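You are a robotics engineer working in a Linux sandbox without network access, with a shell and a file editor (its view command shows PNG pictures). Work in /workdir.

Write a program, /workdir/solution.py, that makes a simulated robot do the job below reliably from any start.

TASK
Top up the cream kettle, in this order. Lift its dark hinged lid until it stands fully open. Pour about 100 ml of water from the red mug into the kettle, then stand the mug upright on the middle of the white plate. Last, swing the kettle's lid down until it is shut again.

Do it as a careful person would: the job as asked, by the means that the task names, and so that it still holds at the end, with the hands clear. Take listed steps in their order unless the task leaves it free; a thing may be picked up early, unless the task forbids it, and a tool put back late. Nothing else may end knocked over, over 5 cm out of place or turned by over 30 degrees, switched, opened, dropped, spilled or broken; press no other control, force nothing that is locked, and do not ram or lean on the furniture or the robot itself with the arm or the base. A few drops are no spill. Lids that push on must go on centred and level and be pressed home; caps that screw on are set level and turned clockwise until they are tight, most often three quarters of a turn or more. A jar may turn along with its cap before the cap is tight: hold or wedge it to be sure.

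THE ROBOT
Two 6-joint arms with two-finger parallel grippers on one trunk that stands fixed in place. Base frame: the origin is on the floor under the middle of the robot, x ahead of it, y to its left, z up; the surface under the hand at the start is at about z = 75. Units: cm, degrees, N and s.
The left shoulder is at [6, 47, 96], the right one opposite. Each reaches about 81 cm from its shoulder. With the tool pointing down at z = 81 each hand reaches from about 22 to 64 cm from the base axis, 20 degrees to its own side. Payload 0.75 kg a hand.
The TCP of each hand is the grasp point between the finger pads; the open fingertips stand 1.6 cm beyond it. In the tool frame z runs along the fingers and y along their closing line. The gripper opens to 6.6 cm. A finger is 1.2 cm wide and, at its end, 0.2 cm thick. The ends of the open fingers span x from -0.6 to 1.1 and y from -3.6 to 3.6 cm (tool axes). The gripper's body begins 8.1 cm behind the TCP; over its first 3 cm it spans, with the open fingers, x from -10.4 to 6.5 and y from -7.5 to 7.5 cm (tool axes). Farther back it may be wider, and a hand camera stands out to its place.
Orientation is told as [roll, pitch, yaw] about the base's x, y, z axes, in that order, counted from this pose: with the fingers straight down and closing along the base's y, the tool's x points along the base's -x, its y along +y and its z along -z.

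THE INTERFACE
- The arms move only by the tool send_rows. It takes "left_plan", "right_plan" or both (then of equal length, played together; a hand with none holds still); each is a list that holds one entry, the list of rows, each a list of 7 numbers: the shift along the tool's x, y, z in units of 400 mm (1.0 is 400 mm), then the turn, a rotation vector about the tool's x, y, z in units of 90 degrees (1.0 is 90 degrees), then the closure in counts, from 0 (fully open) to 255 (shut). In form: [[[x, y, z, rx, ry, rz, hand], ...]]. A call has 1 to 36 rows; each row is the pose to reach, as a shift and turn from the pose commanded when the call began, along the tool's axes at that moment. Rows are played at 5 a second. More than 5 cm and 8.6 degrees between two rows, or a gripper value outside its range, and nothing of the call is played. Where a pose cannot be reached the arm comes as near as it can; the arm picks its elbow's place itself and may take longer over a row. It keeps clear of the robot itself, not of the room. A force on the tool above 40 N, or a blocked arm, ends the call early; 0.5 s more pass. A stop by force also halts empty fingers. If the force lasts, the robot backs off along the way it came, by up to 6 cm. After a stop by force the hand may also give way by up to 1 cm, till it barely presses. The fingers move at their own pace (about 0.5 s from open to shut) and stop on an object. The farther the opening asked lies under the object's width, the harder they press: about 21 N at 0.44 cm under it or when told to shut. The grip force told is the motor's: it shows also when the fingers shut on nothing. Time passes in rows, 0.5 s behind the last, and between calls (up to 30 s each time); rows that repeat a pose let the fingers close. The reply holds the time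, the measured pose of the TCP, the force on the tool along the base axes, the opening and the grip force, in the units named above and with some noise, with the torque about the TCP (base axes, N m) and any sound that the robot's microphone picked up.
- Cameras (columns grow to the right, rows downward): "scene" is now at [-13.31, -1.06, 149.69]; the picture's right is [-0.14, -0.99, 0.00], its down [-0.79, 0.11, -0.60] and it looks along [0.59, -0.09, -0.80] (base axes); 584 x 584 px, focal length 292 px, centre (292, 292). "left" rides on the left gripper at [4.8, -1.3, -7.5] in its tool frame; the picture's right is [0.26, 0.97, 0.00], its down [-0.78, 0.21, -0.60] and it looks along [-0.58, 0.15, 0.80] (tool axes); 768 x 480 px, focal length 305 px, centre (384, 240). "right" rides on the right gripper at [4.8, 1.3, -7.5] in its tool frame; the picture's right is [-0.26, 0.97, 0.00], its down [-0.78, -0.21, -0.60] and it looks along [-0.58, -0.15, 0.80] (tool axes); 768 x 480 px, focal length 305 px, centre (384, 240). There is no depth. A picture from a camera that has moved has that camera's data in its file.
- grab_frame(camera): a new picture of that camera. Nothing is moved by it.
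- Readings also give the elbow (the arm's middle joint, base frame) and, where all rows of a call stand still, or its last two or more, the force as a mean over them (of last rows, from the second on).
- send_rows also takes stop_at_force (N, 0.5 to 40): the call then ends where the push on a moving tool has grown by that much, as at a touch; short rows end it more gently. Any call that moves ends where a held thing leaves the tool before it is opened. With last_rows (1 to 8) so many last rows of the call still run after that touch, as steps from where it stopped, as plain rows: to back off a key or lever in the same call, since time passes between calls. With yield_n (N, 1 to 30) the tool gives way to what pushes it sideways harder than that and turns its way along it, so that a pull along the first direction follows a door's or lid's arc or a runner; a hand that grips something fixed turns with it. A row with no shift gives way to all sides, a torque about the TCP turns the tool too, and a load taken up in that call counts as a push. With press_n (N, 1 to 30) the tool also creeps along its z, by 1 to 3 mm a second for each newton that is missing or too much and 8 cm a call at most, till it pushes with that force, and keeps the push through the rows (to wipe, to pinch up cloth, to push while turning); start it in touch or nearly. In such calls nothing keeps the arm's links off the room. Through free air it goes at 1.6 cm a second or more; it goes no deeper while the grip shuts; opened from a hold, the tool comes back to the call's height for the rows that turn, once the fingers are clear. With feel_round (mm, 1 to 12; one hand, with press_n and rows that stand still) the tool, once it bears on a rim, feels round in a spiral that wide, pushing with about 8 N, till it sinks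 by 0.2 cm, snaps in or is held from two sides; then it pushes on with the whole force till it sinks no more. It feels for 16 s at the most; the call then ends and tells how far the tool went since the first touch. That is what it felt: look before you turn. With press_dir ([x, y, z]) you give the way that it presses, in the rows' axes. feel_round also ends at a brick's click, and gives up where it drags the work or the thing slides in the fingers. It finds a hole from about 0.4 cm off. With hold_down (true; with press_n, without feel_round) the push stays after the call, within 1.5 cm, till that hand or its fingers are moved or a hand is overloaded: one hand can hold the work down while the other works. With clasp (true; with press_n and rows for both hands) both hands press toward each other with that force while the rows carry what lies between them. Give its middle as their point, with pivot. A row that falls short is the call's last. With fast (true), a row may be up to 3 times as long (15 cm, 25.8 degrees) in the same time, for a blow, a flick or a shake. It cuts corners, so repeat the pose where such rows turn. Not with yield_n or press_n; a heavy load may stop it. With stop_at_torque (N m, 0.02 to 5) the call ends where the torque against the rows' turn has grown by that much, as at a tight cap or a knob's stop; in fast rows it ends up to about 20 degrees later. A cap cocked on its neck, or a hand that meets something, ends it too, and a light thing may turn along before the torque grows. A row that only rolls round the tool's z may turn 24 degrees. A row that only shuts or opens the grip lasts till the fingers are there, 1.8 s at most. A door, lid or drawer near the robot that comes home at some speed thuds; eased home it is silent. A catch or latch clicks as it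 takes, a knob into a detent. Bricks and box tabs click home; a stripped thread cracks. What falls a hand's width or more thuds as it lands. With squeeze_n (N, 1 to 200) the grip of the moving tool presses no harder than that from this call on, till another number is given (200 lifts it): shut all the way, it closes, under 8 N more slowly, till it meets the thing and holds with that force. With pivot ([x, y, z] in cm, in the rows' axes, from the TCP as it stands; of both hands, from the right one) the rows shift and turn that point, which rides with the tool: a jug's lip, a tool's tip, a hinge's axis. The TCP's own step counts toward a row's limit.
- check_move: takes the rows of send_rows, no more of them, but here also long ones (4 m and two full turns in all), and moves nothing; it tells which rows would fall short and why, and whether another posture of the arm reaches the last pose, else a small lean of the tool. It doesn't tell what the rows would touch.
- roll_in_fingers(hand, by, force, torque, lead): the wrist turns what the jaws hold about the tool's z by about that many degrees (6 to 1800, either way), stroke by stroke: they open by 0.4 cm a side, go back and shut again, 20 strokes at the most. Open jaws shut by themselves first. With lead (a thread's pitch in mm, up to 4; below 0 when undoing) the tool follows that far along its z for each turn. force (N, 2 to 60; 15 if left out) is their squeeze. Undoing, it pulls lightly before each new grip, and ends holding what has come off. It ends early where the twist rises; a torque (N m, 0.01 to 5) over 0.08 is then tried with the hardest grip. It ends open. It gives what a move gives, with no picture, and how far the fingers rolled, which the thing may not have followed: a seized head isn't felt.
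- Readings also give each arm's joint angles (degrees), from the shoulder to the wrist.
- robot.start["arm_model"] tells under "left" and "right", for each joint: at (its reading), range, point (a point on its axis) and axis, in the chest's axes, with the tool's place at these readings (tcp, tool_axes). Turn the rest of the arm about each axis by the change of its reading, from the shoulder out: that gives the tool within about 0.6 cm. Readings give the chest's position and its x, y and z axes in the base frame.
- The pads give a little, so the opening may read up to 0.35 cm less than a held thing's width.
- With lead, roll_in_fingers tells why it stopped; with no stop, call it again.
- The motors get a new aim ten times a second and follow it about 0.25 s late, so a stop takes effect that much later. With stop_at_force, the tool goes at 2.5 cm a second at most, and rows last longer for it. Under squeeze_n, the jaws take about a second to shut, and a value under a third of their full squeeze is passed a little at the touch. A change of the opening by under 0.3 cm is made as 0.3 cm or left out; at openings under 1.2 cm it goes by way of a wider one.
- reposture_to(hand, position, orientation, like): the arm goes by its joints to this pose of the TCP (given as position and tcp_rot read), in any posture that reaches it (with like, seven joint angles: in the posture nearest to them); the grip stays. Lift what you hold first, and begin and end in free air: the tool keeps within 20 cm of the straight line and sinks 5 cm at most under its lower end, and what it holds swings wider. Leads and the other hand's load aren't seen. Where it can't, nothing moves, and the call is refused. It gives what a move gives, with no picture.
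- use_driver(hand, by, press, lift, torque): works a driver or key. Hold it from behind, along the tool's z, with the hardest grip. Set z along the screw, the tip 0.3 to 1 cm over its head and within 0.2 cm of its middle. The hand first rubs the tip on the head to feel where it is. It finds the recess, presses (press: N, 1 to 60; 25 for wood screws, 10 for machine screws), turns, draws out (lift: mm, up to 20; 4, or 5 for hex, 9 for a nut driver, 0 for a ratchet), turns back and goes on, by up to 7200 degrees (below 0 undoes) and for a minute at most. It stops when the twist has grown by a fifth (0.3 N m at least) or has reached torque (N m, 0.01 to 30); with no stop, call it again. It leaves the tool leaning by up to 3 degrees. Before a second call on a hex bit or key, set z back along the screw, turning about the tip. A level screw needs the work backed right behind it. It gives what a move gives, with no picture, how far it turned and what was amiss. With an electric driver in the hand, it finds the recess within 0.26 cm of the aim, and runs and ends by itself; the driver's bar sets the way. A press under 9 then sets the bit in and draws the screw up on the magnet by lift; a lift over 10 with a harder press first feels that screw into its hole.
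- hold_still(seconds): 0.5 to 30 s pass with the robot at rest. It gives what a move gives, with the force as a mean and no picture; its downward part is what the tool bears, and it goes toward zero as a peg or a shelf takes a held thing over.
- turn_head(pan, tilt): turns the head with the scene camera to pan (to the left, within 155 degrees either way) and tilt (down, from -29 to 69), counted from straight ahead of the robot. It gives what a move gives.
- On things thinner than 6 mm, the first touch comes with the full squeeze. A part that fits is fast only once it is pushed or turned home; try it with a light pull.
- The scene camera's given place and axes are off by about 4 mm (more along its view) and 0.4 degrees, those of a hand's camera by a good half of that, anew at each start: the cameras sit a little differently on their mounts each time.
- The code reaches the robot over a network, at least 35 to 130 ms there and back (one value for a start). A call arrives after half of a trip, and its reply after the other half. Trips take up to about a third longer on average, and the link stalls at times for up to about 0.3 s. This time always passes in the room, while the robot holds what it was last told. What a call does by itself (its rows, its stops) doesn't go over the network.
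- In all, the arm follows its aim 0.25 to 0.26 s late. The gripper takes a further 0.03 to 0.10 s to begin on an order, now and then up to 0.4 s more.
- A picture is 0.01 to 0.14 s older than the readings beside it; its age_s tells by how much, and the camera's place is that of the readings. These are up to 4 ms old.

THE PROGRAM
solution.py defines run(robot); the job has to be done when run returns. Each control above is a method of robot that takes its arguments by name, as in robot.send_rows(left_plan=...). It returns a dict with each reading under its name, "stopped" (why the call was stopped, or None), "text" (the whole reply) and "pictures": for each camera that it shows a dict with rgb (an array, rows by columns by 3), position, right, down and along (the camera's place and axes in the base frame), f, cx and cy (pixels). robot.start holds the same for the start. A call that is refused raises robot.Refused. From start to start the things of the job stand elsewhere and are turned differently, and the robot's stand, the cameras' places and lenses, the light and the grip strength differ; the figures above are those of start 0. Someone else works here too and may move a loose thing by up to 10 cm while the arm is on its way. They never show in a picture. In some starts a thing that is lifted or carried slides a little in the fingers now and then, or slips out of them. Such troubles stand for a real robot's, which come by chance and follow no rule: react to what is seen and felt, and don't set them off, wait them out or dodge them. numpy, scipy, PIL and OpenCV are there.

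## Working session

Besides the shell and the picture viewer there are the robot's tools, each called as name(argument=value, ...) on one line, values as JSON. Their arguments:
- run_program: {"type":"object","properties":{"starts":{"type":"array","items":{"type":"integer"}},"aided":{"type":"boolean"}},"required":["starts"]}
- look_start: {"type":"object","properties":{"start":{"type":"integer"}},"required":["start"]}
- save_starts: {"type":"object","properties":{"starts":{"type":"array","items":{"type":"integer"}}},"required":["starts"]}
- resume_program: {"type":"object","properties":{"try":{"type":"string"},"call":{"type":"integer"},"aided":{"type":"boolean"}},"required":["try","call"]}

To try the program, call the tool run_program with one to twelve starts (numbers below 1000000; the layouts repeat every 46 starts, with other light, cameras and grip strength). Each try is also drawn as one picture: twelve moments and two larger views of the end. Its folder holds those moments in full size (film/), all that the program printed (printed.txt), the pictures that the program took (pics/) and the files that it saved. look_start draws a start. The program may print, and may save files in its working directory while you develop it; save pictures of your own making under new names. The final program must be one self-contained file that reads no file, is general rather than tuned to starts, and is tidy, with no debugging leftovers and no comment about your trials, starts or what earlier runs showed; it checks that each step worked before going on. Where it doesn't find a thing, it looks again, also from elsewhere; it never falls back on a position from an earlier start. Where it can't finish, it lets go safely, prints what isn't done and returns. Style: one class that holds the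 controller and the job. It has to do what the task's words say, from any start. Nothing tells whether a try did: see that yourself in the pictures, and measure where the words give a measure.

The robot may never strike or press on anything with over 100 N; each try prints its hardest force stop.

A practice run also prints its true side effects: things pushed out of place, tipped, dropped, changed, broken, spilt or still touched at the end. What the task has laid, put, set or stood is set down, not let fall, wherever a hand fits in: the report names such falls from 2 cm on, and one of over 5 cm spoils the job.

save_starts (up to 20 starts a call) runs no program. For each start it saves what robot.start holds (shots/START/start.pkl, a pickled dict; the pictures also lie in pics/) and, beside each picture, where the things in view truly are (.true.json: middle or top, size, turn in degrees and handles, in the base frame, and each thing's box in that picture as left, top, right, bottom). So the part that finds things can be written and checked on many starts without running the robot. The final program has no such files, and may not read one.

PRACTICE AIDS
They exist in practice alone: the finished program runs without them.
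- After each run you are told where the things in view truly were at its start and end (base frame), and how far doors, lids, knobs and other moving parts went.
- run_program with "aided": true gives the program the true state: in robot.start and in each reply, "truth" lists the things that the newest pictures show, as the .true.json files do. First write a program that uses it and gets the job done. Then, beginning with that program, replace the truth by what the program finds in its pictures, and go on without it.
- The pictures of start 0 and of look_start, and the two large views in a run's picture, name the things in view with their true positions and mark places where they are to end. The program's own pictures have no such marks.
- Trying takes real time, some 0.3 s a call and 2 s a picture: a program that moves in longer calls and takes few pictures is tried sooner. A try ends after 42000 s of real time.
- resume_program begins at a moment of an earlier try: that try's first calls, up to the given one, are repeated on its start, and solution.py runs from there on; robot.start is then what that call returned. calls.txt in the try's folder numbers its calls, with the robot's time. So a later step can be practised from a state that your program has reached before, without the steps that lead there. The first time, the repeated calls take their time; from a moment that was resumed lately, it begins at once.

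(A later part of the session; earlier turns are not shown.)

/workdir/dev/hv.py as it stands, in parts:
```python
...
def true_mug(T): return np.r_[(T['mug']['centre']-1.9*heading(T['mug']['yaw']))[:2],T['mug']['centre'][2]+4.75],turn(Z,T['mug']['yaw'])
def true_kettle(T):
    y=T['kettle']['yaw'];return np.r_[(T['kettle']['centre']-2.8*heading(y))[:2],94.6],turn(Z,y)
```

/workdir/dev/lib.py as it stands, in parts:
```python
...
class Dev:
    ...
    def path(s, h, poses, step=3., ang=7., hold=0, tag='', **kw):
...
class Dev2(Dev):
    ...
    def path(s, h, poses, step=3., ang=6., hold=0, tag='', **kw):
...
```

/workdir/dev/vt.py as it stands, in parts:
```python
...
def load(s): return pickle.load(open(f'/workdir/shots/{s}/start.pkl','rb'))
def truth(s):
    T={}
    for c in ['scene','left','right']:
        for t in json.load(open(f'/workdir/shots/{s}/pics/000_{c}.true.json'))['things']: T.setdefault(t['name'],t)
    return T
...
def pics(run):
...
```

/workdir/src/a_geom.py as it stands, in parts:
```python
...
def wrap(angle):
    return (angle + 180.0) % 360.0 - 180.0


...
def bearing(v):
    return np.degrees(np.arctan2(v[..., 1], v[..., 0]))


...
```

```bash
cd /workdir; cat src/a_geom.py src/c_vision.py
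```

```text
"""Top up the kettle: open its lid, pour 100 ml from the mug, stand the mug on the plate, shut the lid.

Lengths are in cm and angles in degrees. A pose is a pair (position, rotation matrix). The frames of the
kettle and the mug have their origin in the middle of the rim, x toward the handle and z up.
"""
import itertools

import cv2
import numpy as np
from scipy import ndimage, optimize
from scipy.spatial import cKDTree
from scipy.spatial.transform import Rotation

X, Y, Z = np.eye(3)
POUR_ML = 100.0
TABLE_Z = 75.0

KETTLE_HEIGHT, KETTLE_R, SPOUT_X = 19.6, 5.8, -8.15
LID_CUT_X, LID_OPEN, LID_AJAR = -4.2, 82.0, 3.0
HINGE, KNOB, KNOB_R = np.array([5.85, 0, 0.3]), np.array([-1.6, 0, 2.6]), 1.15
MUG_HEIGHT, MUG_R, MUG_GLAZE_R, MUG_INNER_R, MUG_DEPTH = 9.5, 3.9, 3.72, 3.5, 8.6
PLATE_HEIGHT, PLATE_R, PLATE_WELL = 2.2, 10.0, 0.8
DARK, PALE, RED, OTHER = range(4)


# ---------------------------------------------------------------- geometry

def unit(v):
    return np.asarray(v, float) / np.linalg.norm(v, axis=-1, keepdims=True)


def wrap(angle):
    return (angle + 180.0) % 360.0 - 180.0


def heading(angle):
    a = np.radians(angle)
    return np.stack([np.cos(a), np.sin(a), np.zeros_like(a)], -1)


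def bearing(v):
    return np.degrees(np.arctan2(v[..., 1], v[..., 0]))


def turn(axis, angle):
    return cv2.Rodrigues(unit(axis) * np.radians(angle))[0]


def turn_vector(rotation):
    return Rotation.from_matrix(rotation).as_rotvec(degrees=True)


def from_turn_vector(vector):
    return cv2.Rodrigues(np.radians(np.asarray(vector, float)))[0]


def angle_between(a, b):
    return np.degrees(np.arccos(np.clip(unit(a) @ unit(b), -1, 1)))


def tool_axes(along, closing):
    """The tool's rotation with the fingers along one direction and closing along another."""
    z = unit(along)
    y = unit(closing - z * (closing @ z))
    return np.column_stack([np.cross(y, z), y, z])


def place(pose, points):
    return pose[0] + np.asarray(points) @ pose[1].T


def compose(a, b):
    return place(a, b[0]), a[1] @ b[1]


def invert(pose):
    return -pose[1].T @ pose[0], pose[1].T


def shifted(pose, shift):
    return pose[0] + shift, pose[1]


def between(a, b, step, swing):
    """Evenly spaced poses after a and up to b, at most step cm and swing degrees apart."""
    vector = turn_vector(a[1].T @ b[1])
    count = max(1, int(np.ceil(max(np.linalg.norm(b[0] - a[0]) / step, np.linalg.norm(vector) / swing))))
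    return [(a[0] + (b[0] - a[0]) * t, a[1] @ from_turn_vector(vector * t)) for t in np.arange(1, count + 1) / count]


# ---------------------------------------------------------------- shapes, as clouds of surface points

def circle(radius, z=0.0, start=0.0, end=360.0, count=120):
    return radius * heading(np.linspace(start, end, count, endpoint=False)) + z * Z


def polyline(corners, gap):
    corners = np.asarray(corners, float)
    run = np.r_[0, np.cumsum(np.linalg.norm(np.diff(corners, axis=0), axis=1))]
    at = np.linspace(0, run[-1], int(run[-1] / gap) + 2)
    return np.column_stack([np.interp(at, run, column) for column in corners.T])


def lathe(profile, gap):
    return np.vstack([circle(r, z, count=int(2 * np.pi * r / gap) + 1) for r, z in polyline(profile, gap)])


def tube(corners, radius, gap):
    """A round bar along a line of (x, z) corners."""
    line = polyline([(x, 0, z) for x, z in corners], gap)
    side = np.cross(unit(np.gradient(line, axis=0)), Y)
    return np.vstack([line + a * side + b * Y for a, b, _ in circle(radius, count=int(2 * np.pi * radius / gap) + 1)])


def box(xs, ys, zs, gap):
    axes = [np.linspace(a, b, int(np.ceil(abs(b - a) / gap)) + 1) for a, b in (xs, ys, zs)]
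    points = np.stack(np.meshgrid(*axes), -1).reshape(-1, 3)
    return points[((points == points.min(0)) | (points == points.max(0))).any(1)]


def painted(*parts):
    return np.vstack([p for p, _ in parts]), np.concatenate([np.full(len(p), colour) for p, colour in parts])


def lid_pose(angle):
    """The lid's pose in the kettle's frame."""
    rotation = turn(Y, angle)
    return HINGE - rotation @ HINGE, rotation


def lid_shape(gap):
    dome = lathe([(0, 1.35), (2.5, 1.2), (4.5, 0.8), (KETTLE_R, 0.35), (KETTLE_R, 0.05), (0, 0.05)], gap)
    return dome[dome[:, 0] > LID_CUT_X]


def knob_shape(gap):
    return KNOB + lathe([(0, 0.45), (0.9, 0.45), (KNOB_R, 0), (0.4, -0.6), (0.4, -1.3)], gap)


def kettle_shape(lid_angle, gap):
    body = lathe([(KETTLE_R, 0), (7.6, -18.0)], gap)
    beak = np.clip(1 - np.abs(wrap(bearing(body) - 180)) / 42, 0, 1) ** 1.6 * np.clip(1 + body[:, 2] / 5, 0, 1)
    body[:, 0] += (SPOUT_X + KETTLE_R) * beak
    handle = tube([(6, -1.8), (9.8, -1.4), (11.6, -2.4), (12.4, -4.5), (12.5, -12.5), (11.4, -14.6), (7.5, -15.8)], 1.15, gap)
    inside = np.vstack([body[body[:, 2] > -gap / 2] * share for share in np.arange(0.9, 0, -gap / 8)])
    parts = [(body, PALE), (lathe([(7.75, -18.2), (7.75, -19.6)], gap), DARK), (handle, DARK)]
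    if lid_angle is not None:
        parts += [(inside, DARK), (place(lid_pose(lid_angle), np.vstack([lid_shape(gap), knob_shape(gap)])), DARK)]
    return painted(*parts)


def mug_shape(gap):
    handle = tube([(3.9, -1.9), (5.6, -1.3), (6.9, -2.2), (7.2, -3.8), (6.4, -5.8), (3.9, -7.6)], 0.6, gap)
    return painted((lathe([(MUG_R, -0.2), (MUG_R, -MUG_HEIGHT), (0, -MUG_HEIGHT)], gap), RED), (handle, RED),
                   (lathe([(MUG_GLAZE_R, 0), (0, 0)], gap), OTHER))


def plate_shape(gap):
    return painted((lathe([(PLATE_R, 0), (6, PLATE_WELL - PLATE_HEIGHT), (0, PLATE_WELL - PLATE_HEIGHT)], gap), PALE))


def finger_shape(side, opening, gap):
    """One finger in the tool's frame: a wedge that widens from its tip toward the rail."""
    slices = []
    for z in np.r_[np.arange(1.6, -4.2, -gap), np.arange(-4.2, -7.6, -gap)]:
        t = min(1.0, (1.6 - z) / 5.8)
        slices.append(box((-0.35 - 1.95 * t, 0.85 + 1.95 * t), (0, 0.2 + 2.2 * t), (z, z), gap))
    return (np.vstack(slices) + opening / 2 * Y) * [1, side, 1]


def hand_shape(gap):
    """The rail, the motor, the wrist and the two camera brackets in the tool's frame."""
    return np.vstack([box((-3.3, 2), (-7.5, 7.5), (-9.8, -7.5), gap), box((-3.5, 2), (-2.6, 2.6), (-22, -9.8), gap),
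                      box((-10.6, -3.5), (-2.6, 2.6), (-13.3, -9.3), gap), box((2, 6.5), (-2.4, 2.4), (-9.2, -7), gap)])


# ---------------------------------------------------------------- pictures

def project(view, points):
    """Pixel places (column, row) of points; the middle of the first pixel is (0, 0)."""
    ray = np.asarray(points) - view["position"]
    scale = view["f"] / np.maximum(ray @ view["along"], 0.3)
    return np.stack([view["cx"] - 0.5 + ray @ view["right"] * scale, view["cy"] - 0.5 + ray @ view["down"] * scale], -1)


def sample(image, pixels):
    """Values of a one-channel image at pixel places, NaN outside it."""
    return ndimage.map_coordinates(image, [pixels[..., 1], pixels[..., 0]], order=1, cval=np.nan)


def ramp(value, low, high):
    return np.clip((value - low) / (high - low), 0, 1)


def level_grid(centre, half, cell):
    steps = np.arange(-half, half + cell / 2, cell)
    return centre + steps[:, None, None] * X + steps[None, :, None] * Y


def colour_maps(view):
    """How dark, how pale and how red each pixel is, with the wooden table as the colour reference."""
    rgb = view["rgb"].astype(np.float32)
    table = project(view, level_grid(np.array([50, 0, TABLE_Z]), 40, 1.0)).reshape(-1, 2)
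    seen = np.column_stack([sample(rgb[..., k], table) for k in range(3)])
    wood = seen[seen[:, 0] > 1.25 * seen[:, 2] + 8]
    if len(wood) > 50:
        rgb *= np.array([185, 148, 100], np.float32) / np.median(wood, 0)
    r, g, b = rgb.transpose(2, 0, 1)
    grey = 1 - ramp((r - b) / (r + b + 20), 0.1, 0.22)
    red = ramp((r - g) / (r + g + 20), 0.17, 0.33)
    light = ramp(g, 85, 125)
    return np.stack([(1 - light) * np.maximum(grey, 1 - ramp(r, 50, 90)) * (1 - red), light * grey, red, 1 - red])


def render(view, points, colours):
    """The pixels that a painted cloud covers and the colour of the nearest point in each."""
    pixels = np.rint(project(view, points)).astype(int)
    order = np.argsort(points @ view["along"])
    _, first = np.unique(pixels[order, 0] * 100003 + pixels[order, 1], return_index=True)
    return order[first]


def agreement(view, maps, points, colours):
    """The share of the points (last but one axis) that show their colour."""
    pixels = project(view, points)
    total = sum(np.nan_to_num(sample(maps[c], pixels[..., colours == c, :])).sum(-1) for c in np.unique(colours))
    return total / len(colours)


def outline_share(view, points, colours):
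    """The share of a painted cloud's outline along which the picture has an edge."""
    shown = render(view, points, colours)
    pixels = np.rint(project(view, points[shown])).astype(int)
    corner = pixels.min(0) - 6
    mask = np.zeros((pixels.max(0) - corner + 7)[::-1], np.uint8)
    mask[pixels[:, 1] - corner[1], pixels[:, 0] - corner[0]] = 1
    mask = cv2.morphologyEx(mask, cv2.MORPH_CLOSE, np.ones((3, 3), np.uint8))
    rows, columns = np.nonzero(mask > cv2.erode(mask, np.ones((3, 3), np.uint8)))
    down, right = np.gradient(ndimage.gaussian_filter(mask.astype(float), 1.5))
    normals = unit(np.column_stack([right[rows, columns], down[rows, columns]]) + 1e-9)
    spots = np.column_stack([columns, rows]) + corner
    step = [np.nan_to_num(sample(c, spots + 1.5 * normals) - sample(c, spots - 1.5 * normals))
            for c in np.log(view["rgb"].astype(np.float32) + 20).transpose(2, 0, 1)]
    return ramp(np.abs(step).max(0), 0.08, 0.25).mean()


def match_shape(view, maps, shape, position, yaws):
    """Slides and turns an upright shape near a place till it covers most of its colours."""
    points, colours = shape

    def slide(start, yaw, half, cell):
        turned = points @ turn(Z, yaw).T
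        shown = render(view, start + turned, colours)
        places = level_grid(start, half, cell).reshape(-1, 3)
        shares = agreement(view, maps, places[:, None] + turned[shown], colours[shown])
        return {"score": (shares.max() - 0.25) * len(shown), "share": shares.max(), "at": places[shares.argmax()], "yaw": yaw}

    def best_of(start, some_yaws, half, cell):
        return max((slide(start, yaw, half, cell) for yaw in some_yaws), key=lambda found: found["score"])

    best = best_of(slide(position, yaws[0], 3.0, 0.6)["at"], yaws, 1.0, 0.5)
    if len(yaws) > 1:
        best = best_of(best["at"], best["yaw"] + np.arange(-8, 9, 2), 0.6, 0.2)
    best = slide(best["at"], best["yaw"], 0.5, 0.1)
    pose = best["at"], turn(Z, best["yaw"])
    return {"pose": pose, "score": best["score"], "quality": best["share"] * outline_share(view, place(pose, points), colours)}


def likely_places(view, maps, shape, height, ring, count):
    """Places on the table where the picture shows the round part of a shape and little of its colour beside it."""
    points, colours = shape
    places = level_grid(np.array([50, 0, TABLE_Z + height]), 62, 1.0)[25:92]
    middle = places[33, 62]
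    shown = render(view, middle + points, colours)
    shown = shown[np.hypot(points[shown, 0], points[shown, 1]) < ring - 1.5]
    shown = shown[::len(shown) // 150 + 1]
    score = np.min([agreement(view, maps, places[:, :, None] + points[part], colours[part])
                    for part in (shown[colours[shown] == c] for c in np.unique(colours[shown]))], 0)
    around = circle(ring, count=24)
    score -= 0.5 * agreement(view, maps, places[:, :, None] + around, np.full(24, colours[shown].min()))
    peaks = np.argwhere(score == ndimage.maximum_filter(score, 9))
    return [places[i, j] for i, j in sorted(peaks, key=lambda ij: -score[ij[0], ij[1]])[:count]]


def finger_mask(view, tool, opening):
    """Where a hand camera sees its own fingers."""
    mask = np.zeros(view["rgb"].shape[:2], np.uint8)
    for side in (-1, 1):
        points = finger_shape(side, opening, 0.6)
        for part in (points[points[:, 2] > -4.3], points[(points[:, 2] < -4.1) & (points[:, 2] > -7.0)]):
            cv2.fillConvexPoly(mask, cv2.convexHull(project(view, place(tool, part)).astype(np.int32)), 1)
    return cv2.dilate(mask, np.ones((21, 21), np.uint8)) > 0


def brightness(view):
    image = cv2.GaussianBlur(np.log(view["rgb"].astype(np.float32) @ np.float32([0.5, 0.4, 0.1]) + 15), (0, 0), 0.8)
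    return np.where(view["hidden"], np.nan, image)


def warmth(view):
    rgb = view["rgb"].astype(np.float32)
    image = cv2.GaussianBlur(rgb[..., 0] - 0.5 * (rgb[..., 1] + rgb[..., 2]), (0, 0), 0.8) / 70
    return np.where(view["hidden"], np.nan, image)


def edge(points, sign=1.0):
    """An edge along points that run anticlockwise from above; sign 1: the feature grows outward, 0: either way."""
    return np.column_stack([points, unit(np.gradient(points, axis=0)), np.full(len(points), sign)])


def search_edges(view, feature, edges, pose, reach):
    """Moves a level outline over the picture, nearer and farther too, to where it meets the most edges."""
    cell = 0.15
    plan = sample(feature, project(view, level_grid(pose[0], reach + 10, cell)))
    slopes = [np.nan_to_num(s) for s in np.gradient(cv2.GaussianBlur(plan, (0, 0), 1.2))]
    slopes = [s / (np.hypot(*slopes) + 0.04) for s in slopes]
    points, outward = edges[:, :3] @ pose[1].T, np.cross(edges[:, 3:6] @ pose[1].T, Z) * edges[:, 6:]
    middle, span, half = len(plan) // 2, int(reach / cell), int(10 / cell)
    best = (-1.0, pose[0])
    for scale in np.arange(0.86, 1.17, 0.025):
        cells = tuple((np.rint(points[:, :2] * scale / cell).astype(int) + half).T)
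        score = 0
        for slope, part in zip(slopes, outward.T):
            kernel = np.zeros((2 * half + 1,) * 2, np.float32)
            np.add.at(kernel, cells, part)
            score = score + cv2.filter2D(slope.astype(np.float32), -1, kernel)
        score = score[middle - span:middle + span + 1, middle - span:middle + span + 1]
        spot = pose[0] + np.r_[(np.array(np.unravel_index(score.argmax(), score.shape)) - span) * cell, 0]
        best = max(best, (score.max(), view["position"] + (spot - view["position"]) / scale), key=lambda b: b[0])
    return best[1], pose[1]


def fit_edges(view, feature, edges, pose, widths=(0.7, 0.4, 0.2, 0.12), leeway=5.0):
    """Draws a pose onto the picture's edges, searching ever narrower bands: (pose, share of the edges met)."""
    def posed(change):
        return pose[0] + change[:3], from_turn_vector(change[3:]) @ pose[1]

    change = np.zeros(6)
    for width in widths:
        now = posed(change)
        pixels = project(view, place(now, edges[:, :3]))
        along = unit(project(view, place(now, edges[:, :3] + 0.01 * edges[:, 3:6])) - pixels)
        normals = np.column_stack([-along[:, 1], along[:, 0]])
        band = max(3.0, width * view["f"] / ((now[0] - view["position"]) @ view["along"]))
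        steps = np.arange(-band, band + 0.01, 0.25)
        spots = pixels[:, None] + steps[:, None] * normals[:, None]
        rise = np.nan_to_num(sample(feature, spots + normals[:, None]) - sample(feature, spots - normals[:, None]))
        rise = ndimage.gaussian_filter(rise, (0.6, 1.5))
        rise = np.where(edges[:, 6:] == 0, np.abs(rise), rise * edges[:, 6:])
        found = pixels + steps[rise.argmax(1), None] * normals
        weight = ramp(rise.max(1), 0.025, 0.08)

        def misses(change):
            return ((project(view, place(posed(change), edges[:, :3])) - found) * normals).sum(1)

        def residuals(change):
            soft = band / 5
            miss = misses(change)
            return np.r_[weight * np.sign(miss) * soft * np.sqrt(np.log1p((miss / soft) ** 2)), change[:3] / 3, 3 * change[3:] / leeway]

        change = optimize.least_squares(residuals, change, diff_step=None, max_nfev=25).x
    return posed(change), np.mean(weight * (np.abs(misses(change)) < max(1.5, band / 3)))


MUG_RIM = edge(circle(MUG_GLAZE_R))
LID_EDGES = np.vstack([edge(circle(KETTLE_R, 0.3, -132, 132)), edge(polyline([(LID_CUT_X, 3.6, 0.4), (LID_CUT_X, -3.6, 0.4)], 0.2), 0)])
```

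```bash
cd /workdir/dev; cat base.py kin.py dev2.py
```

```text
import numpy as np, cv2, pickle, json
from scipy.spatial.transform import Rotation as Rot
R0 = np.diag([-1., 1., -1.])
Z = np.array([0., 0., 1.])
def unit(v):
    v = np.asarray(v, float); return v / np.linalg.norm(v)
def rot(axis, deg): return Rot.from_rotvec(unit(axis) * np.radians(deg)).as_matrix()
def rpy2R(a): return Rot.from_euler('xyz', a, degrees=True).as_matrix() @ R0
def R2rpy(R): return Rot.from_matrix(R @ R0).as_euler('xyz', degrees=True)
def frame(z, y):
    z = unit(z); y = np.asarray(y, float); y = unit(y - z * (y @ z))
    return np.column_stack([np.cross(y, z), y, z])
def hdg(d): return np.array([np.cos(np.radians(d)), np.sin(np.radians(d)), 0.])
class Dev:
    def __init__(s, robot):
        s.r = robot; s.last = robot.start; s.grip = {'left': 0, 'right': 0}; s.log = []; s.T = {}
        for h in s.grip:
            if robot.start[h + '_grip_force'] > 5: s.grip[h] = 255
            else: s.grip[h] = float(np.clip(255 * (1 - robot.start[h + '_gripper_width'] / 6.6), 0, 255))
        s.take(robot.start, 'start')
    def take(s, rep, tag):
        if 'left_position' in rep: s.last = rep
        tr = rep.get('truth')
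        if tr:
            th = tr if isinstance(tr, list) else tr.get('things', [])
            for t in th:
                if 'name' in t: s.T[t['name']] = t
        s.log.append((tag, rep)); return rep
    def pose(s, h): return np.array(s.last[h + '_position']), rpy2R(s.last[h + '_tcp_rot'])
    def show(s, h, tag=''):
        l = s.last
        print(tag, 't', l['time_s'], 'p', l[h + '_position'], 'r', l[h + '_tcp_rot'], 'F', l[h + '_force'], 'M', l[h + '_moment'], 'w', l[h + '_gripper_width'], l[h + '_grip_force'], 'q', l[h + '_joint angles'], 'stop', l['stopped'], {k: v for k, v in l.items() if 'sound' in k or 'hear' in k})
    def path(s, h, poses, step=3., ang=7., hold=0, tag='', **kw):
        p0, Q0 = s.pose(h); pts = []; p, R = p0, Q0
        for P, Q in poses:
            P = np.asarray(P, float)
            rv = Rot.from_matrix(R.T @ Q).as_rotvec()
            n = max(1, int(np.ceil(max(np.linalg.norm(P - p) / step, np.degrees(np.linalg.norm(rv)) / ang))))
            for i in range(1, n + 1): pts.append((p + (P - p) * i / n, R @ Rot.from_rotvec(rv * i / n).as_matrix()))
            p, R = P, Q
        pts += [pts[-1]] * hold
        while pts:
            ch, pts = pts[:36], pts[36:]
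            rows = [[*(Q0.T @ (P - p0) / 40), *(Rot.from_matrix(Q0.T @ Q).as_rotvec() / (np.pi / 2)), s.grip[h]] for P, Q in ch]
            rep = s.take(s.r.send_rows(**{h + '_plan': [[list(map(float, r)) for r in rows]]}, **kw), tag)
            p0, Q0 = ch[-1]
            if rep['stopped']: break
        s.show(h, tag); return rep
    def go(s, h, P, Q=None, **kw): return s.path(h, [(P, s.pose(h)[1] if Q is None else Q)], **kw)
    def setgrip(s, h, g, n=4, **kw):
        s.grip[h] = g; rep = s.take(s.r.send_rows(**{h + '_plan': [[[0, 0, 0, 0, 0, 0, g]] * n]}, **kw), 'grip'); s.show(h, 'grip'); return rep
    def pic(s, c, tag=''): return s.take(s.r.grab_frame(camera=c), 'pic ' + tag)['pictures'][c]
    def save(s): pickle.dump(s.log, open('log.pkl', 'wb'))
SG = {'left': -1., 'right': 1.}
SH = {'left': np.array([6., 47., 96.]), 'right': np.array([6., -47., 96.])}
L1, L2, L3, OFF = 30.585, 30.0, 19.98, 11.24
EY = np.array([0., 1., 0.])
def fk(h, q):
    s = SG[h]; A = rot(Z, s * q[0]); F = A @ rot(EY, q[1] + q[2])
    R = F @ rot(Z, s * q[3]) @ rot(EY, q[4]) @ rot(Z, s * q[5])
    return SH[h] + A @ rot(EY, q[1] + OFF) @ Z * L1 + F[:, 2] * L2 + R[:, 2] * L3, R
def wrap(a): return (a + 180) % 360 - 180
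def ik(h, p, R, flip=1):
    s = SG[h]; w = p - R[:, 2] * L3 - SH[h]; D = np.linalg.norm(w)
    if D > L1 + L2: return None
    a = np.degrees(np.arctan2(w[1], w[0])); t = np.degrees(np.arccos(w[2] / D))
    u = t - np.degrees(np.arccos((L1**2 + D * D - L2**2) / (2 * L1 * D))); f = t + np.degrees(np.arccos((L2**2 + D * D - L1**2) / (2 * L2 * D)))
    M = (rot(Z, a) @ rot(EY, f)).T @ R
    e = np.degrees([np.arctan2(flip * M[1, 2], flip * M[0, 2]), flip * np.arccos(np.clip(M[2, 2], -1, 1)), np.arctan2(flip * M[2, 1], -flip * M[2, 0])])
    return np.array([s * a, u - OFF, f - u + OFF, s * e[0], e[1], s * e[2]])
def qof(rep, h): return np.array(rep[h + '_joint angles'])[[0, 1, 3, 4, 5, 6]]
def jac(h, q):
    p, R = fk(h, q); J = np.zeros((6, 6))
    for j in range(6):
        p2, R2 = fk(h, q + np.eye(6)[j] * .01)
        J[:, j] = np.r_[(p2 - p) / 100, Rot.from_matrix(R2 @ R.T).as_rotvec()] / np.radians(.01)
    return J
def tau(rep, h): return jac(h, qof(rep, h)).T @ np.r_[rep[h + '_force'], rep[h + '_moment']]
class Dev2(Dev):
    def __init__(s, robot):
        super().__init__(robot); s.lag = {'left': 0., 'right': 0.}
    def take(s, rep, tag):
        if 'left_position' in rep: s.last = rep
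        for t in rep.get('truth') or []:
            if t['name'] == 'mug' and t['size'][1] != 7.8: continue
            s.T[t['name']] = t
        s.log.append((tag, rep)); return rep
    def show(s, h, tag=''):
        l = s.last; T = s.T
        extra = {k: v for k, v in l.items() if not k.startswith(('left_', 'right_', 'chest', 'head', 'left j', 'right j')) and k not in ('text', 'truth', 'pictures', 'time_s') and v is not None}
        print(tag, 't', l['time_s'], 'p', l[h + '_position'], 'F', l[h + '_force'], 'w', l[h + '_gripper_width'], l[h + '_grip_force'], 'lid', T['kettle lid']['now'], 'K', T['kettle']['centre'], T['kettle']['tilt'], 'M', T['mug']['centre'], T['mug']['tilt'], extra)
    def path(s, h, poses, step=3., ang=6., hold=0, tag='', **kw):
        p0, Q0 = s.pose(h); pts = []; p, R = p0, Q0
        for P, Q in poses:
            P = np.asarray(P, float)
            rv = Rot.from_matrix(R.T @ Q).as_rotvec()
            n = max(1, int(np.ceil(max(np.linalg.norm(P - p) / step, np.degrees(np.linalg.norm(rv)) / ang))))
            for i in range(1, n + 1): pts.append((p + (P - p) * i / n, R @ Rot.from_rotvec(rv * i / n).as_matrix()))
            p, R = P, Q
        pts += [pts[-1]] * hold
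        e = np.eye(6)[1]; q = ik(h, p0, Q0); lag = s.lag[h]; p0, Q0 = fk(h, q + lag * e); out = []
        for P, Q in pts:
            qn = ik(h, P, Q); lag = np.clip(lag + np.clip(6 * (qn[1] - q[1]), -2.2, 2.2), -1.1, 1.1); q = qn
            out.append(fk(h, q + lag * e))
        pts = out
        while pts:
            ch, pts = pts[:36], pts[36:]
            rows = [[*(Q0.T @ (P - p0) / 40), *(Rot.from_matrix(Q0.T @ Q).as_rotvec() / (np.pi / 2)), s.grip[h]] for P, Q in ch]
            rep = s.take(s.r.send_rows(**{h + '_plan': [[list(map(float, r)) for r in rows]]}, **kw), tag)
            p0, Q0 = ch[-1]
            if rep['stopped']: break
        s.lag[h] = np.clip(q[1] + lag - ik(h, *s.pose(h))[1], -1.1, 1.1)
        s.show(h, tag + ' err ' + str(np.round(s.pose(h)[0] - p, 2))); return rep
    def fine(s, h, P, Q, tol=.25, **kw):
        for i in range(3):
            s.go(h, P, Q, **kw)
            if np.linalg.norm(s.pose(h)[0] - P) < tol: break
```

```bash
cd /workdir/dev; cat vt.py lp.py hv.py t_hand.py t_scene.py e3.py e5.py; cat ../summ.py
```

```text
import pickle,json,cv2,numpy as np
def load(s): return pickle.load(open(f'/workdir/shots/{s}/start.pkl','rb'))
def truth(s):
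    T={}
    for c in ['scene','left','right']:
        for t in json.load(open(f'/workdir/shots/{s}/pics/000_{c}.true.json'))['things']: T.setdefault(t['name'],t)
    return T
def proj(p,X):
    D=np.asarray(X,float)-p['position']; z=D@p['along']
    return np.stack([p['cx']+p['f']*(D@p['right'])/z,p['cy']+p['f']*(D@p['down'])/z],-1)
def plan(p,c,half,n,rot=0):
    g=np.linspace(half,-half,n); X,Y=np.meshgrid(g,g,indexing='ij')
    cs,sn=np.cos(np.radians(rot)),np.sin(np.radians(rot))
    uv=proj(p,np.stack([c[0]+cs*X-sn*Y,c[1]+sn*X+cs*Y,np.full_like(X,c[2])],-1)).astype(np.float32)-.5
    return cv2.remap(p['rgb'],uv[...,0],uv[...,1],cv2.INTER_CUBIC)
def grid(ims,cols):
    ims=list(ims)
    while len(ims)%cols: ims.append(ims[0]*0)
    return np.vstack([np.hstack(ims[i:i+cols]) for i in range(0,len(ims),cols)])
def out(im,name='a'): cv2.imwrite(f'/workdir/v/{name}.png',im[:,:,::-1])
def label(im,t):
    im=np.ascontiguousarray(im); cv2.putText(im,str(t),(3,15),0,.5,(255,255,0),1); return im
def pics(run):
    L=pickle.load(open(f'/workdir/runs/{run}/log.pkl','rb'));P=[];last=L[0][1];T={}
    for i,(t,r) in enumerate(L):
        if 'left_position' in r: last=r
        for th in r.get('truth') or []:
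            if th['name']=='mug' and th['size'][1]!=7.8: continue
            T[th['name']]=th
        if i:
            for c,p in r.get('pictures',{}).items(): P.append(dict(p,cam=c,tag=t,last=last,T=dict(T)))
    return P
def plane(p,o,a,b,ra,rb,s):
    A,B=np.meshgrid(np.arange(ra[0],ra[1],1/s),np.arange(rb[0],rb[1],1/s))
    uv=proj(p,o+A[...,None]*a+B[...,None]*b).astype(np.float32)-.5
    im=cv2.remap(p['rgb'],uv[...,0],uv[...,1],cv2.INTER_CUBIC)
    im=(255*(im/255.)**.55).astype(np.uint8)
    st=2 if s<40 else 1
    for x in range(int(ra[0]),int(ra[1]),st):
        cv2.putText(im,str(x),(int((x-ra[0])*s)-5,12),0,.4,(255,255,0),1)
        for y in range(int(rb[0]),int(rb[1]),st):
            cv2.circle(im,(int((x-ra[0])*s),int((y-rb[0])*s)),1,(255,0,0),-1)
            if x==int(ra[0]): cv2.putText(im,str(y),(2,int((y-rb[0])*s)+4),0,.4,(255,255,0),1)
    return im
import sys;from vt import *
# lp.py run cols scale idx...
L=pickle.load(open(f'/workdir/runs/{sys.argv[1]}/log.pkl','rb'))
P=[(c,p) for t,r in L[1:] for c,p in r.get('pictures',{}).items()]
print([(i,c) for i,(c,p) in enumerate(P)])
sc=float(sys.argv[3]);ims=[]
for i in (map(int,sys.argv[4:]) if sys.argv[4:] else range(len(P))):
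    im=P[i][1]['rgb']
    if P[i][0]=='scene': im=cv2.resize(im[110:350,60:444],None,fx=2,fy=2,interpolation=cv2.INTER_CUBIC)
    ims.append(label(cv2.resize(im,None,fx=sc,fy=sc,interpolation=cv2.INTER_AREA),i))
out(grid(ims,int(sys.argv[2])))
import time,vt,sys
exec(open('/workdir/src/a_geom.py').read()+open('/workdir/src/c_vision.py').read())
np.set_printoptions(precision=2,suppress=True,linewidth=200)
def toolof(p):
    h=p['cam'];l=p['last']
    return np.array(l[h+'_position']),Rotation.from_euler('xyz',l[h+'_tcp_rot'],degrees=True).as_matrix()@np.diag([-1.,1,-1])
def prep(p):
    p['hidden']=finger_mask(p,toolof(p),p['last'][p['cam']+'_gripper_width']);return p
def draw(p,pts,im=None,col=(0,255,0)):
    if im is None:
        im=(255*(p['rgb']/255.)**.7).astype(np.uint8)
        if 'hidden' in p: im[cv2.Canny(p['hidden'].astype(np.uint8)*255,50,100)>0]=(0,0,255)
    for u,v in np.rint(project(p,pts)).astype(int):
        if 0<=v<im.shape[0] and 0<=u<im.shape[1]: im[v,u]=col
    return im
def true_mug(T): return np.r_[(T['mug']['centre']-1.9*heading(T['mug']['yaw']))[:2],T['mug']['centre'][2]+4.75],turn(Z,T['mug']['yaw'])
def true_kettle(T):
    y=T['kettle']['yaw'];return np.r_[(T['kettle']['centre']-2.8*heading(y))[:2],94.6],turn(Z,y)
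from hv import *
ims=[]
for run,idx in (('003_start0',[0,1]),('007_start0',[6,7]),('008_start0',[0,1,2,3,4]),('008_start1',[0,1,2]),('008_start2',[0,1,2])):
    P=vt.pics(run)
    for i in idx:
        p=prep(P[i]);tp=true_mug(p['T']);f=warmth(p)
        a=search_edges(p,f,MUG_RIM,tp,5);b,q=fit_edges(p,f,MUG_RIM,a)
        print(run,i,a[0]-tp[0],b[0]-tp[0],turn_vector(b[1]@tp[1].T),round(q,2))
        if (run,i) in (('007_start0',7),('008_start0',4)):
            im=draw(p,place(b,np.vstack([MUG_RIM[:,:3],circle(MUG_INNER_R,-MUG_DEPTH),circle(3.9,-9.5)])));ims.append(draw(p,place(b,(lambda s:s[s[:,0]>4])(mug_shape(.3)[0])),im,(0,255,255)))
for run,idx in (('003_start0',[2,3,4,5,6]),('005_start0',[0,1])):
    P=vt.pics(run)
    for i in idx:
        p=prep(P[i]);tp=true_kettle(p['T']);f=brightness(p)
        a=search_edges(p,f,LID_EDGES,tp,5);b,q=fit_edges(p,f,LID_EDGES,a)
        print(run,i,a[0]-tp[0],b[0]-tp[0],turn_vector(b[1]@tp[1].T),round(q,2))
        if (run,i) in (('003_start0',6),('003_start0',2),('003_start0',5),('005_start0',0)): ims.append(draw(p,place(b,np.vstack([LID_EDGES[:,:3],KNOB+circle(KNOB_R,count=30)]))))
vt.out(vt.grid([cv2.resize(i[:340,200:740],None,fx=1.3,fy=1.3) for i in ims],2))
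from hv import *
for s in range(36):
    v=vt.load(s)['pictures']['scene'];T=vt.truth(s);maps=colour_maps(v);o=f'{s:2d}'
    for shape,h,ring,yaws,tp in ((kettle_shape(0,.22),19.6,9.5,range(0,360,10),true_kettle(T)),(mug_shape(.18),9.5,6.5,range(0,360,10),true_mug(T)),(plate_shape(.22),2.2,11.6,[0],(T['side plate']['centre'],np.eye(3)))):
        r=sorted([match_shape(v,maps,shape,p,yaws) for p in likely_places(v,maps,shape,h,ring,4)],key=lambda r:-r['quality']);e=r[0]['pose'][0]-tp[0]
        o+=f" | {r[0]['quality']:.2f} {r[1]['quality']:.2f} {np.hypot(e[0],e[1]):.1f} {turn_vector(r[0]['pose'][1]@tp[1].T)[2]:.0f}"
    print(o)
def run(robot):
    d = Dev2(robot)
    try:
        L = d.T['kettle lid']; kn = np.array(L['handles'][0]); ax = unit(L['axis']); pv = np.array(L['pivot'])
        d.go('right', [30, -25, 112], R0)
        R = frame(-Z, ax)
        d.fine('left', kn + [0, 0, 4], R); d.pic('left')
        d.setgrip('left', 100)
        d.fine('left', kn + [0, 0, .8], R, step=1); d.pic('left')
        d.setgrip('left', 255, 6); d.pic('left')
        def at(a):
            Q = rot(ax, a * .45) @ R
            return pv + rot(ax, a) @ (kn - pv) - Q[:, 2] * .8, Q
        now = 0
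        for a in [15, 30, 45, 60, 72, 82]:
            d.path('left', [at(x) for x in np.linspace(now, a, 8)[1:]], step=1); d.pic('left')
            d.setgrip('left', 100, 6); d.setgrip('left', 100, 10)
            now = d.T['kettle lid']['now']
            d.fine('left', *at(now), step=1)
            d.setgrip('left', 255, 6)
        d.setgrip('left', 100, 6); d.pic('scene')
        p, Q = d.pose('left')
        d.go('left', p - Q[:, 2] * 3 + [0, 0, 8]); d.pic('left')
        d.go('left', kn + [0, 0, 14], R); d.pic('left'); d.pic('scene')
    finally:
        d.save()
def run(robot):
    d = Dev2(robot)
    try:
        h = 'right'
        m = np.array(d.T['mug']['centre']); m[2] = 84.5; hy = d.T['mug']['yaw']
        d.go('left', [30, 45, 115], R0)
        a = np.degrees(np.arctan2(m[1] + 47, m[0] - 6))
        ys = [y for y in np.arange(a + 30, a + 250, 10) if 50 < abs(wrap(y - hy)) < 125]
        y = min(ys, key=lambda y: abs(y - a - 180))
        R = frame(-Z, hdg(y))
        d.go(h, d.pose(h)[0] - [0, 3, 5], frame(-Z, hdg((y + 90) / 2)))
        d.path(h, [(m - 4 * R[:, 0] - R[:, 1] + [0, 0, 16], R), (m - 4 * R[:, 0] - R[:, 1] + [0, 0, 10], R)]); d.pic(h)
        m = np.array(d.T['mug']['centre']); m[2] = 84.5
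        d.go(h, m - 2.5 * R[:, 0] - R[:, 1] + [0, 0, 5], R); d.pic(h)
        G = m - 3.7 * hdg(y)
        d.grip[h] = 120
        d.fine(h, G + [0, 0, 5], R); d.pic(h)
        d.fine(h, G - [0, 0, .8], R, step=1); d.pic(h)
        d.setgrip(h, 255, 8, squeeze_n=6); d.setgrip(h, 255, 4, squeeze_n=200); d.pic(h)
        d.go(h, G + [0, 0, 12], R, step=1); d.pic(h)
        P = SH[h] + hdg(35) * 52; P[2] = 97
        R = frame(-Z, hdg(215))
        d.go(h, P, R, step=1.5, ang=4); d.pic(h)
        for t in (30, 45, 55, 60, 65, 70, 75, 80, 85, 100):
            d.go(h, P, rot(hdg(305), t) @ R, ang=1.5, tag='tilt %d' % t)
            d.take(robot.hold_still(seconds=2), 'hold'); d.show(h); d.pic(h)
        d.pic('scene')
    finally:
        d.save()
    print('.' * 2500)
import pickle,json,numpy as np,os
for s in sorted(map(int,os.listdir('shots'))):
    d=pickle.load(open(f'shots/{s}/start.pkl','rb'))
    T={}
    for c in ['left','right','scene']:
        for t in json.load(open(f'shots/{s}/pics/000_{c}.true.json'))['things']: T[t['name']]=t
    k=T.get('kettle',{});m=T.get('mug',{});p=T.get('side plate',{});l=T.get('kettle lid',{})
    print(s,'K',k.get('centre'),k.get('size'),k.get('yaw'),'knob',l.get('handles'),l.get('pivot'),l.get('shut_open'),'| M',m.get('centre'),m.get('size'),m.get('yaw'),m.get('handles'),'| P',p.get('centre'),p.get('size'), [n for n in T if n not in('kettle','mug','side plate','kettle lid')])
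    print('     ',d['left_position'],d['right_position'],d['chest position'],d['head pan, tilt'],d['pictures']['scene']['position'],d['pictures']['scene']['f'],d['pictures']['left']['f'],d['arm_model']['left']['point'][1])
```

View /workdir/start0/pics/000_scene.png

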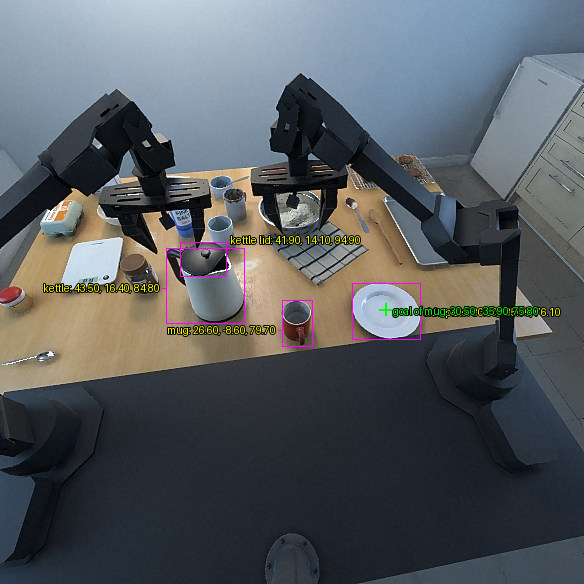

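```bash
cd /workdir/dev; cat > lay.py <<'E'
from hv import *
for s in range(36):
    T=vt.truth(s);d=vt.load(s);k=true_kettle(T);m=true_mug(T);p=T['side plate']['centre']
    L=np.array([6,47,96]);Rr=np.array([6,-47,96])
    print(f"{s:2d} K {k[0][0]:.0f},{k[0][1]:.0f} y{T['kettle']['yaw']:5.0f} dL {np.hypot(*(k[0]-L)[:2]):.0f} dR {np.hypot(*(k[0]-Rr)[:2]):.0f} relL {wrap(T['kettle']['yaw']-bearing(k[0]-L)):5.0f} relR {wrap(T['kettle']['yaw']-bearing(k[0]-Rr)):5.0f}| M {m[0][0]:.0f},{m[0][1]:.0f} y{T['mug']['yaw']:5.0f} dL {np.hypot(*(m[0]-L)[:2]):.0f} dR {np.hypot(*(m[0]-Rr)[:2]):.0f} dK {np.hypot(*(m[0]-k[0])[:2]):.0f}| P {p[0]:.0f},{p[1]:.0f} dL {np.hypot(*(p-L)[:2]):.0f} dR {np.hypot(*(p-Rr)[:2]):.0f} dM {np.hypot(*(p-m[0])[:2]):.0f}| hands {np.round(d['left_position']).astype(int)} {np.round(d['right_position']).astype(int)}")
E
python3 lay.py; python3 - <<'E'
import sys;sys.path.insert(0,'/workdir/dev')
import vt,json
for n,t in vt.truth(0).items(): print(n,{k:v for k,v in t.items() if k not in('name','box')})
print(vt.load(0)['arm_model']['left'])
E
```

```text
 0 K 42,14 y   57 dL 49 dR 71 relL    99 relR    -2| M 28,-9 y -177 dL 60 dR 45 dK 26| P 30,-36 dL 86 dR 27 dM 27| hands [ 26  13 115] [ 28  -8 115]
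 1 K 45,11 y  -31 dL 53 dR 70 relL    12 relR   -87| M 31,-14 y   -7 dL 66 dR 41 dK 29| P 34,-40 dL 91 dR 28 dM 26| hands [ 26  12 115] [ 27 -11 115]
 2 K 53,14 y  112 dL 57 dR 76 relL   148 relR    60| M 34,-5 y  -60 dL 59 dR 50 dK 27| P 31,-32 dL 83 dR 29 dM 27| hands [ 24  67 114] [ 28  -8 115]
 3 K 52,11 y  146 dL 59 dR 74 relL  -176 relR    95| M 32,-18 y   93 dL 70 dR 39 dK 36| P 30,-34 dL 84 dR 27 dM 16| hands [ 26  65 114] [ 27 -11 115]
 4 K 60,24 y   84 dL 59 dR 89 relL   107 relR    32| M 41,-8 y -147 dL 65 dR 53 dK 37| P 36,-31 dL 84 dR 34 dM 24| hands [ 29  21 115] [ 29  -6 115]
 5 K 47,4 y   99 dL 60 dR 66 relL   145 relR    48| M 24,-13 y  -59 dL 63 dR 38 dK 29| P 31,-49 dL 99 dR 25 dM 36| hands [ 28   9 115] [ 30 -18 115]
 6 K 54,29 y   99 dL 51 dR 90 relL   120 relR    41| M 33,4 y -165 dL 51 dR 58 dK 32| P 33,-22 dL 74 dR 37 dM 25| hands [ 18  71 115] [ 30 -47 116]
 7 K 53,19 y  109 dL 55 dR 81 relL   140 relR    55| M 31,2 y  143 dL 52 dR 55 dK 28| P 30,-28 dL 79 dR 31 dM 30| hands [ 29  20 115] [ 28  -9 115]
 8 K 46,8 y -150 dL 56 dR 68 relL  -106 relR   156| M 27,-16 y -172 dL 67 dR 37 dK 31| P 29,-37 dL 87 dR 25 dM 20| hands [ 28   7 115] [ 27 -12 115]
 9 K 50,18 y  108 dL 52 dR 79 relL   141 relR    52| M 32,-8 y   94 dL 61 dR 46 dK 32| P 30,-27 dL 77 dR 32 dM 18| hands [ 29  20 115] [ 30 -47 116]
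10 K 62,19 y -173 dL 63 dR 86 relL  -146 relR   137| M 39,-3 y -166 dL 60 dR 55 dK 32| P 34,-23 dL 75 dR 37 dM 20| hands [ 23  68 115] [ 30 -47 116]
11 K 50,24 y   -6 dL 50 dR 84 relL    22 relR   -64| M 30,9 y    9 dL 45 dR 61 dK 25| P 34,-14 dL 67 dR 43 dM 23| hands [ 29  21 115] [ 30 -47 116]
12 K 39,14 y   97 dL 47 dR 69 relL   142 relR    36| M 28,-13 y -121 dL 64 dR 41 dK 29| P 31,-34 dL 85 dR 28 dM 22| hands [ 27  12 115] [ 28  -8 115]
13 K 45,13 y   96 dL 52 dR 71 relL   137 relR    39| M 28,-6 y  -72 dL 58 dR 46 dK 25| P 30,-43 dL 93 dR 24 dM 36| hands [ 26  13 115] [ 28  -9 115]
14 K 53,26 y   84 dL 52 dR 87 relL   108 relR    27| M 39,3 y   73 dL 55 dR 60 dK 27| P 38,-30 dL 83 dR 36 dM 32| hands [ 27  23 118] [ 30 -47 116]
15 K 38,10 y   82 dL 49 dR 66 relL   131 relR    21| M 33,-26 y  171 dL 78 dR 34 dK 37| P 31,-44 dL 94 dR 25 dM 18| hands [ 27  10 115] [ 30 -19 115]
16 K 56,22 y -102 dL 56 dR 85 relL   -75 relR  -156| M 34,-8 y  175 dL 62 dR 48 dK 37| P 34,-43 dL 94 dR 28 dM 34| hands [ 24  67 115] [ 27  -9 115]
17 K 48,14 y   79 dL 53 dR 74 relL   117 relR    23| M 32,-5 y  179 dL 58 dR 49 dK 25| P 30,-35 dL 85 dR 27 dM 30| hands [ 30  19 115] [ 30 -47 116]
18 K 54,10 y  115 dL 61 dR 75 relL   152 relR    65| M 37,-14 y  -54 dL 68 dR 46 dK 30| P 36,-39 dL 91 dR 31 dM 25| hands [ 26  65 114] [ 27 -12 115]
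19 K 46,15 y -155 dL 52 dR 74 relL  -116 relR   148| M 35,-11 y  -70 dL 64 dR 46 dK 28| P 30,-32 dL 83 dR 28 dM 22| hands [ 26  12 115] [ 27 -10 115]
20 K 49,9 y   65 dL 58 dR 71 relL   107 relR    13| M 34,-8 y  -78 dL 62 dR 48 dK 23| P 34,-44 dL 95 dR 28 dM 36| hands [ 27  10 115] [ 30 -18 115]
21 K 57,5 y   96 dL 66 dR 73 relL   135 relR    51| M 38,-3 y  167 dL 59 dR 55 dK 20| P 32,-43 dL 94 dR 26 dM 41| hands [ 27  64 114] [ 31 -17 115]
22 K 47,9 y   69 dL 55 dR 69 relL   112 relR    15| M 30,-11 y  -82 dL 62 dR 44 dK 26| P 31,-39 dL 89 dR 27 dM 28| hands [ 27  11 115] [ 27 -11 115]
23 K 48,19 y   90 dL 50 dR 78 relL   124 relR    32| M 31,0 y  129 dL 53 dR 54 dK 25| P 29,-22 dL 73 dR 34 dM 22| hands [ 28  21 115] [ 30 -47 116]
24 K 54,21 y -124 dL 55 dR 84 relL   -96 relR  -179| M 33,2 y -110 dL 53 dR 56 dK 29| P 32,-28 dL 80 dR 32 dM 30| hands [ 28  22 115] [ 30 -47 116]
25 K 54,29 y  -57 dL 52 dR 90 relL   -37 relR  -114| M 50,-1 y -165 dL 65 dR 64 dK 30| P 43,-28 dL 83 dR 41 dM 28| hands [ 28  21 119] [ 30 -47 116]
26 K 59,28 y  -92 dL 57 dR 92 relL   -73 relR  -147| M 40,4 y -159 dL 55 dR 62 dK 31| P 34,-26 dL 78 dR 35 dM 31| hands [ 30  29 115] [ 30 -47 116]
27 K 46,21 y   -3 dL 48 dR 79 relL    30 relR   -62| M 30,-6 y  139 dL 58 dR 48 dK 31| P 32,-35 dL 86 dR 28 dM 29| hands [ 31  18 115] [ 28  -9 115]
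28 K 55,35 y  -13 dL 50 dR 95 relL     1 relR   -72| M 41,5 y   80 dL 55 dR 63 dK 32| P 38,-14 dL 69 dR 46 dM 20| hands [ 32  37 115] [ 30 -47 116]
29 K 53,18 y -158 dL 55 dR 80 relL  -127 relR   148| M 31,-4 y    4 dL 57 dR 50 dK 31| P 33,-24 dL 76 dR 35 dM 20| hands [ 29  20 118] [ 30 -47 116]
30 K 56,27 y  103 dL 54 dR 90 relL   125 relR    47| M 30,5 y  -93 dL 49 dR 57 dK 34| P 32,-21 dL 73 dR 37 dM 26| hands [ 30  29 115] [ 30 -47 116]
31 K 47,14 y   23 dL 53 dR 73 relL    62 relR   -33| M 36,-18 y  116 dL 71 dR 42 dK 33| P 38,-38 dL 90 dR 33 dM 20| hands [ 27  10 115] [ 27 -11 115]
32 K 46,36 y -175 dL 42 dR 92 relL  -160 relR   121| M 34,-0 y  140 dL 55 dR 55 dK 38| P 33,-23 dL 75 dR 36 dM 23| hands [ 34  38 115] [ 30 -47 116]
33 K 48,14 y  -77 dL 53 dR 74 relL   -39 relR  -133| M 28,-16 y   45 dL 66 dR 38 dK 36| P 29,-38 dL 88 dR 25 dM 22| hands [ 26  65 114] [ 27 -10 115]
34 K 54,23 y  175 dL 54 dR 85 relL  -159 relR   120| M 35,-4 y  -55 dL 59 dR 52 dK 33| P 31,-32 dL 82 dR 29 dM 28| hands [ 29  21 115] [ 28  -8 115]
35 K 49,11 y  -20 dL 56 dR 72 relL    20 relR   -73| M 39,-17 y  -54 dL 72 dR 44 dK 30| P 34,-40 dL 92 dR 29 dM 24| hands [ 27  10 115] [ 31 -17 115]
kettle lid {'centre': [41.9, 14.1, 94.9], 'handles': [[41.1, 12.7, 97.2]], 'moves': 'turns', 'axis': [-0.84, 0.54, 0.0], 'pivot': [45.1, 19.0, 94.9], 'now': -0.0, 'shut_open': [0.0, 82.0]}
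mug {'centre': [26.6, -8.6, 79.7], 'size': [11.6, 7.8, 9.5], 'yaw': -177.0, 'tilt': 0, 'foot_top_z': [75.0, 84.5], 'handles': [[21.3, -8.9, 80.5]]}
kettle {'centre': [43.5, 16.4, 84.8], 'size': [21.9, 15.6, 19.6], 'yaw': 57.0, 'tilt': 0, 'foot_top_z': [75.0, 94.6], 'handles': [[48.5, 24.3, 86.3]]}
side plate {'centre': [30.5, -35.9, 76.1], 'size': [20.0, 20.0, 2.2], 'yaw': 103.0, 'tilt': 0, 'foot_top_z': [75.0, 77.2]}
{'at': [59.58, 11.05, 0.0, 57.81, 0.12, 111.8, 59.42], 'range': [[-175.0, 175.0], [-104.0, 70.0], [0.0, 0.0], [2.0, 178.0], [-175.0, 175.0], [-105.0, 126.0], [-175.0, 175.0]], 'point': [[6.0, 47.0, -4.8], [6.0, 47.0, 0.0], [6.0, 47.0, 0.0], [11.87, 37.0, 28.3], [21.32, 20.92, 35.52], [26.04, 12.88, 39.13], [25.96, 12.97, 28.65]], 'axis': [[0.0, 0.0, -1.0], [0.8623, 0.5064, 0.0], [0.0, 0.0, 0.0], [0.8623, 0.5064, 0.0], [-0.4723, 0.8042, -0.3608], [0.8627, 0.5057, -0.002], [0.0075, -0.0088, 0.9999]], 'slides': [False, False, False, False, False, False, False], 'tcp': [25.9, 13.05, 19.15], 'tool_axes': [[-1.0, 0.0027, 0.0067], [0.0028, 1.0, 0.0088], [-0.0067, 0.0088, -0.9999]]}
```

```bash
cd /workdir/dev; python3 lp.py 008_start2 3 0.62 3 6 7 8 9 10 11 12 13 14 15 16; python3 - <<'E'
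import sys;sys.path.insert(0,'/workdir/dev')
import vt
for r in ('008_start0','008_start2'):
    print([(i,p['T']['mug']['tilt']) for i,p in enumerate(vt.pics(r))])
E
ls ../runs/008_start2; tail -c 3300 ../runs/008_start2/printed.txt | head -c 900
```

```text
[(0, 'right'), (1, 'right'), (2, 'right'), (3, 'right'), (4, 'right'), (5, 'right'), (6, 'right'), (7, 'right'), (8, 'right'), (9, 'right'), (10, 'right'), (11, 'right'), (12, 'right'), (13, 'right'), (14, 'right'), (15, 'right'), (16, 'right'), (17, 'scene')]
[(0, 0), (1, 0), (2, 0), (3, 0), (4, 1), (5, 3), (6, 1), (7, 28), (8, 44), (9, 53), (10, 58), (11, 64), (12, 68), (13, 73), (14, 78), (15, 83), (16, 97), (17, 97)]
[(0, 0), (1, 0), (2, 0), (3, 3), (4, 6), (5, 4), (6, 5), (7, 30), (8, 45), (9, 55), (10, 59), (11, 65), (12, 69), (13, 74), (14, 79), (15, 84), (16, 98), (17, 98)]
calls.txt
film
film.png
log.pkl
pics
printed.txt
solution.py
.1, 84.8] 0 M [53.1, -16.6, 92.4] 79 {'stops so far': '1, the hardest at 40 N'}
tilt 85 err [-0.04  0.08  0.12] t 67.1 p [48.56, -17.09, 97.12] F [2.8, 2.9, 4.5] w 0.48 30.3 lid -0.0 K [51.6, 16.1, 84.8] 0 M [53.4, -16.2, 92.9] 84 {'stops so far': '1, the hardest at 40 N'}
 t 69.6 p [48.56, -17.09, 97.13] F [1.8, 2.9, 4.7] w 0.48 29.6 lid -0.0 K [51.6, 16.1, 84.8] 0 M [53.4, -16.2, 93.0] 84 {'stops so far': '1, the hardest at 40 N'}
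tilt 100 err [-0.14 -0.26 -0.52] t 72.2 p [48.46, -17.43, 96.48] F [-8.8, -6.9, 5.4] w 0.48 29.9 lid -0.0 K [51.6, 16.1, 84.8] 0 M [54.0, -16.1, 93.5] 98 {'stops so far': '1, the hardest at 40 N'}
 t 74.8 p [48.46, -17.43, 96.47] F [-9.6, -6.5, 6.2] w 0.48 30.2 lid -0.0 K [51.6, 16.1, 84.8] 0 M [54.0, -16.1, 93.5] 98 {'stops so far': '1, the hardest at 40 N'}
.....................................................................................................
```

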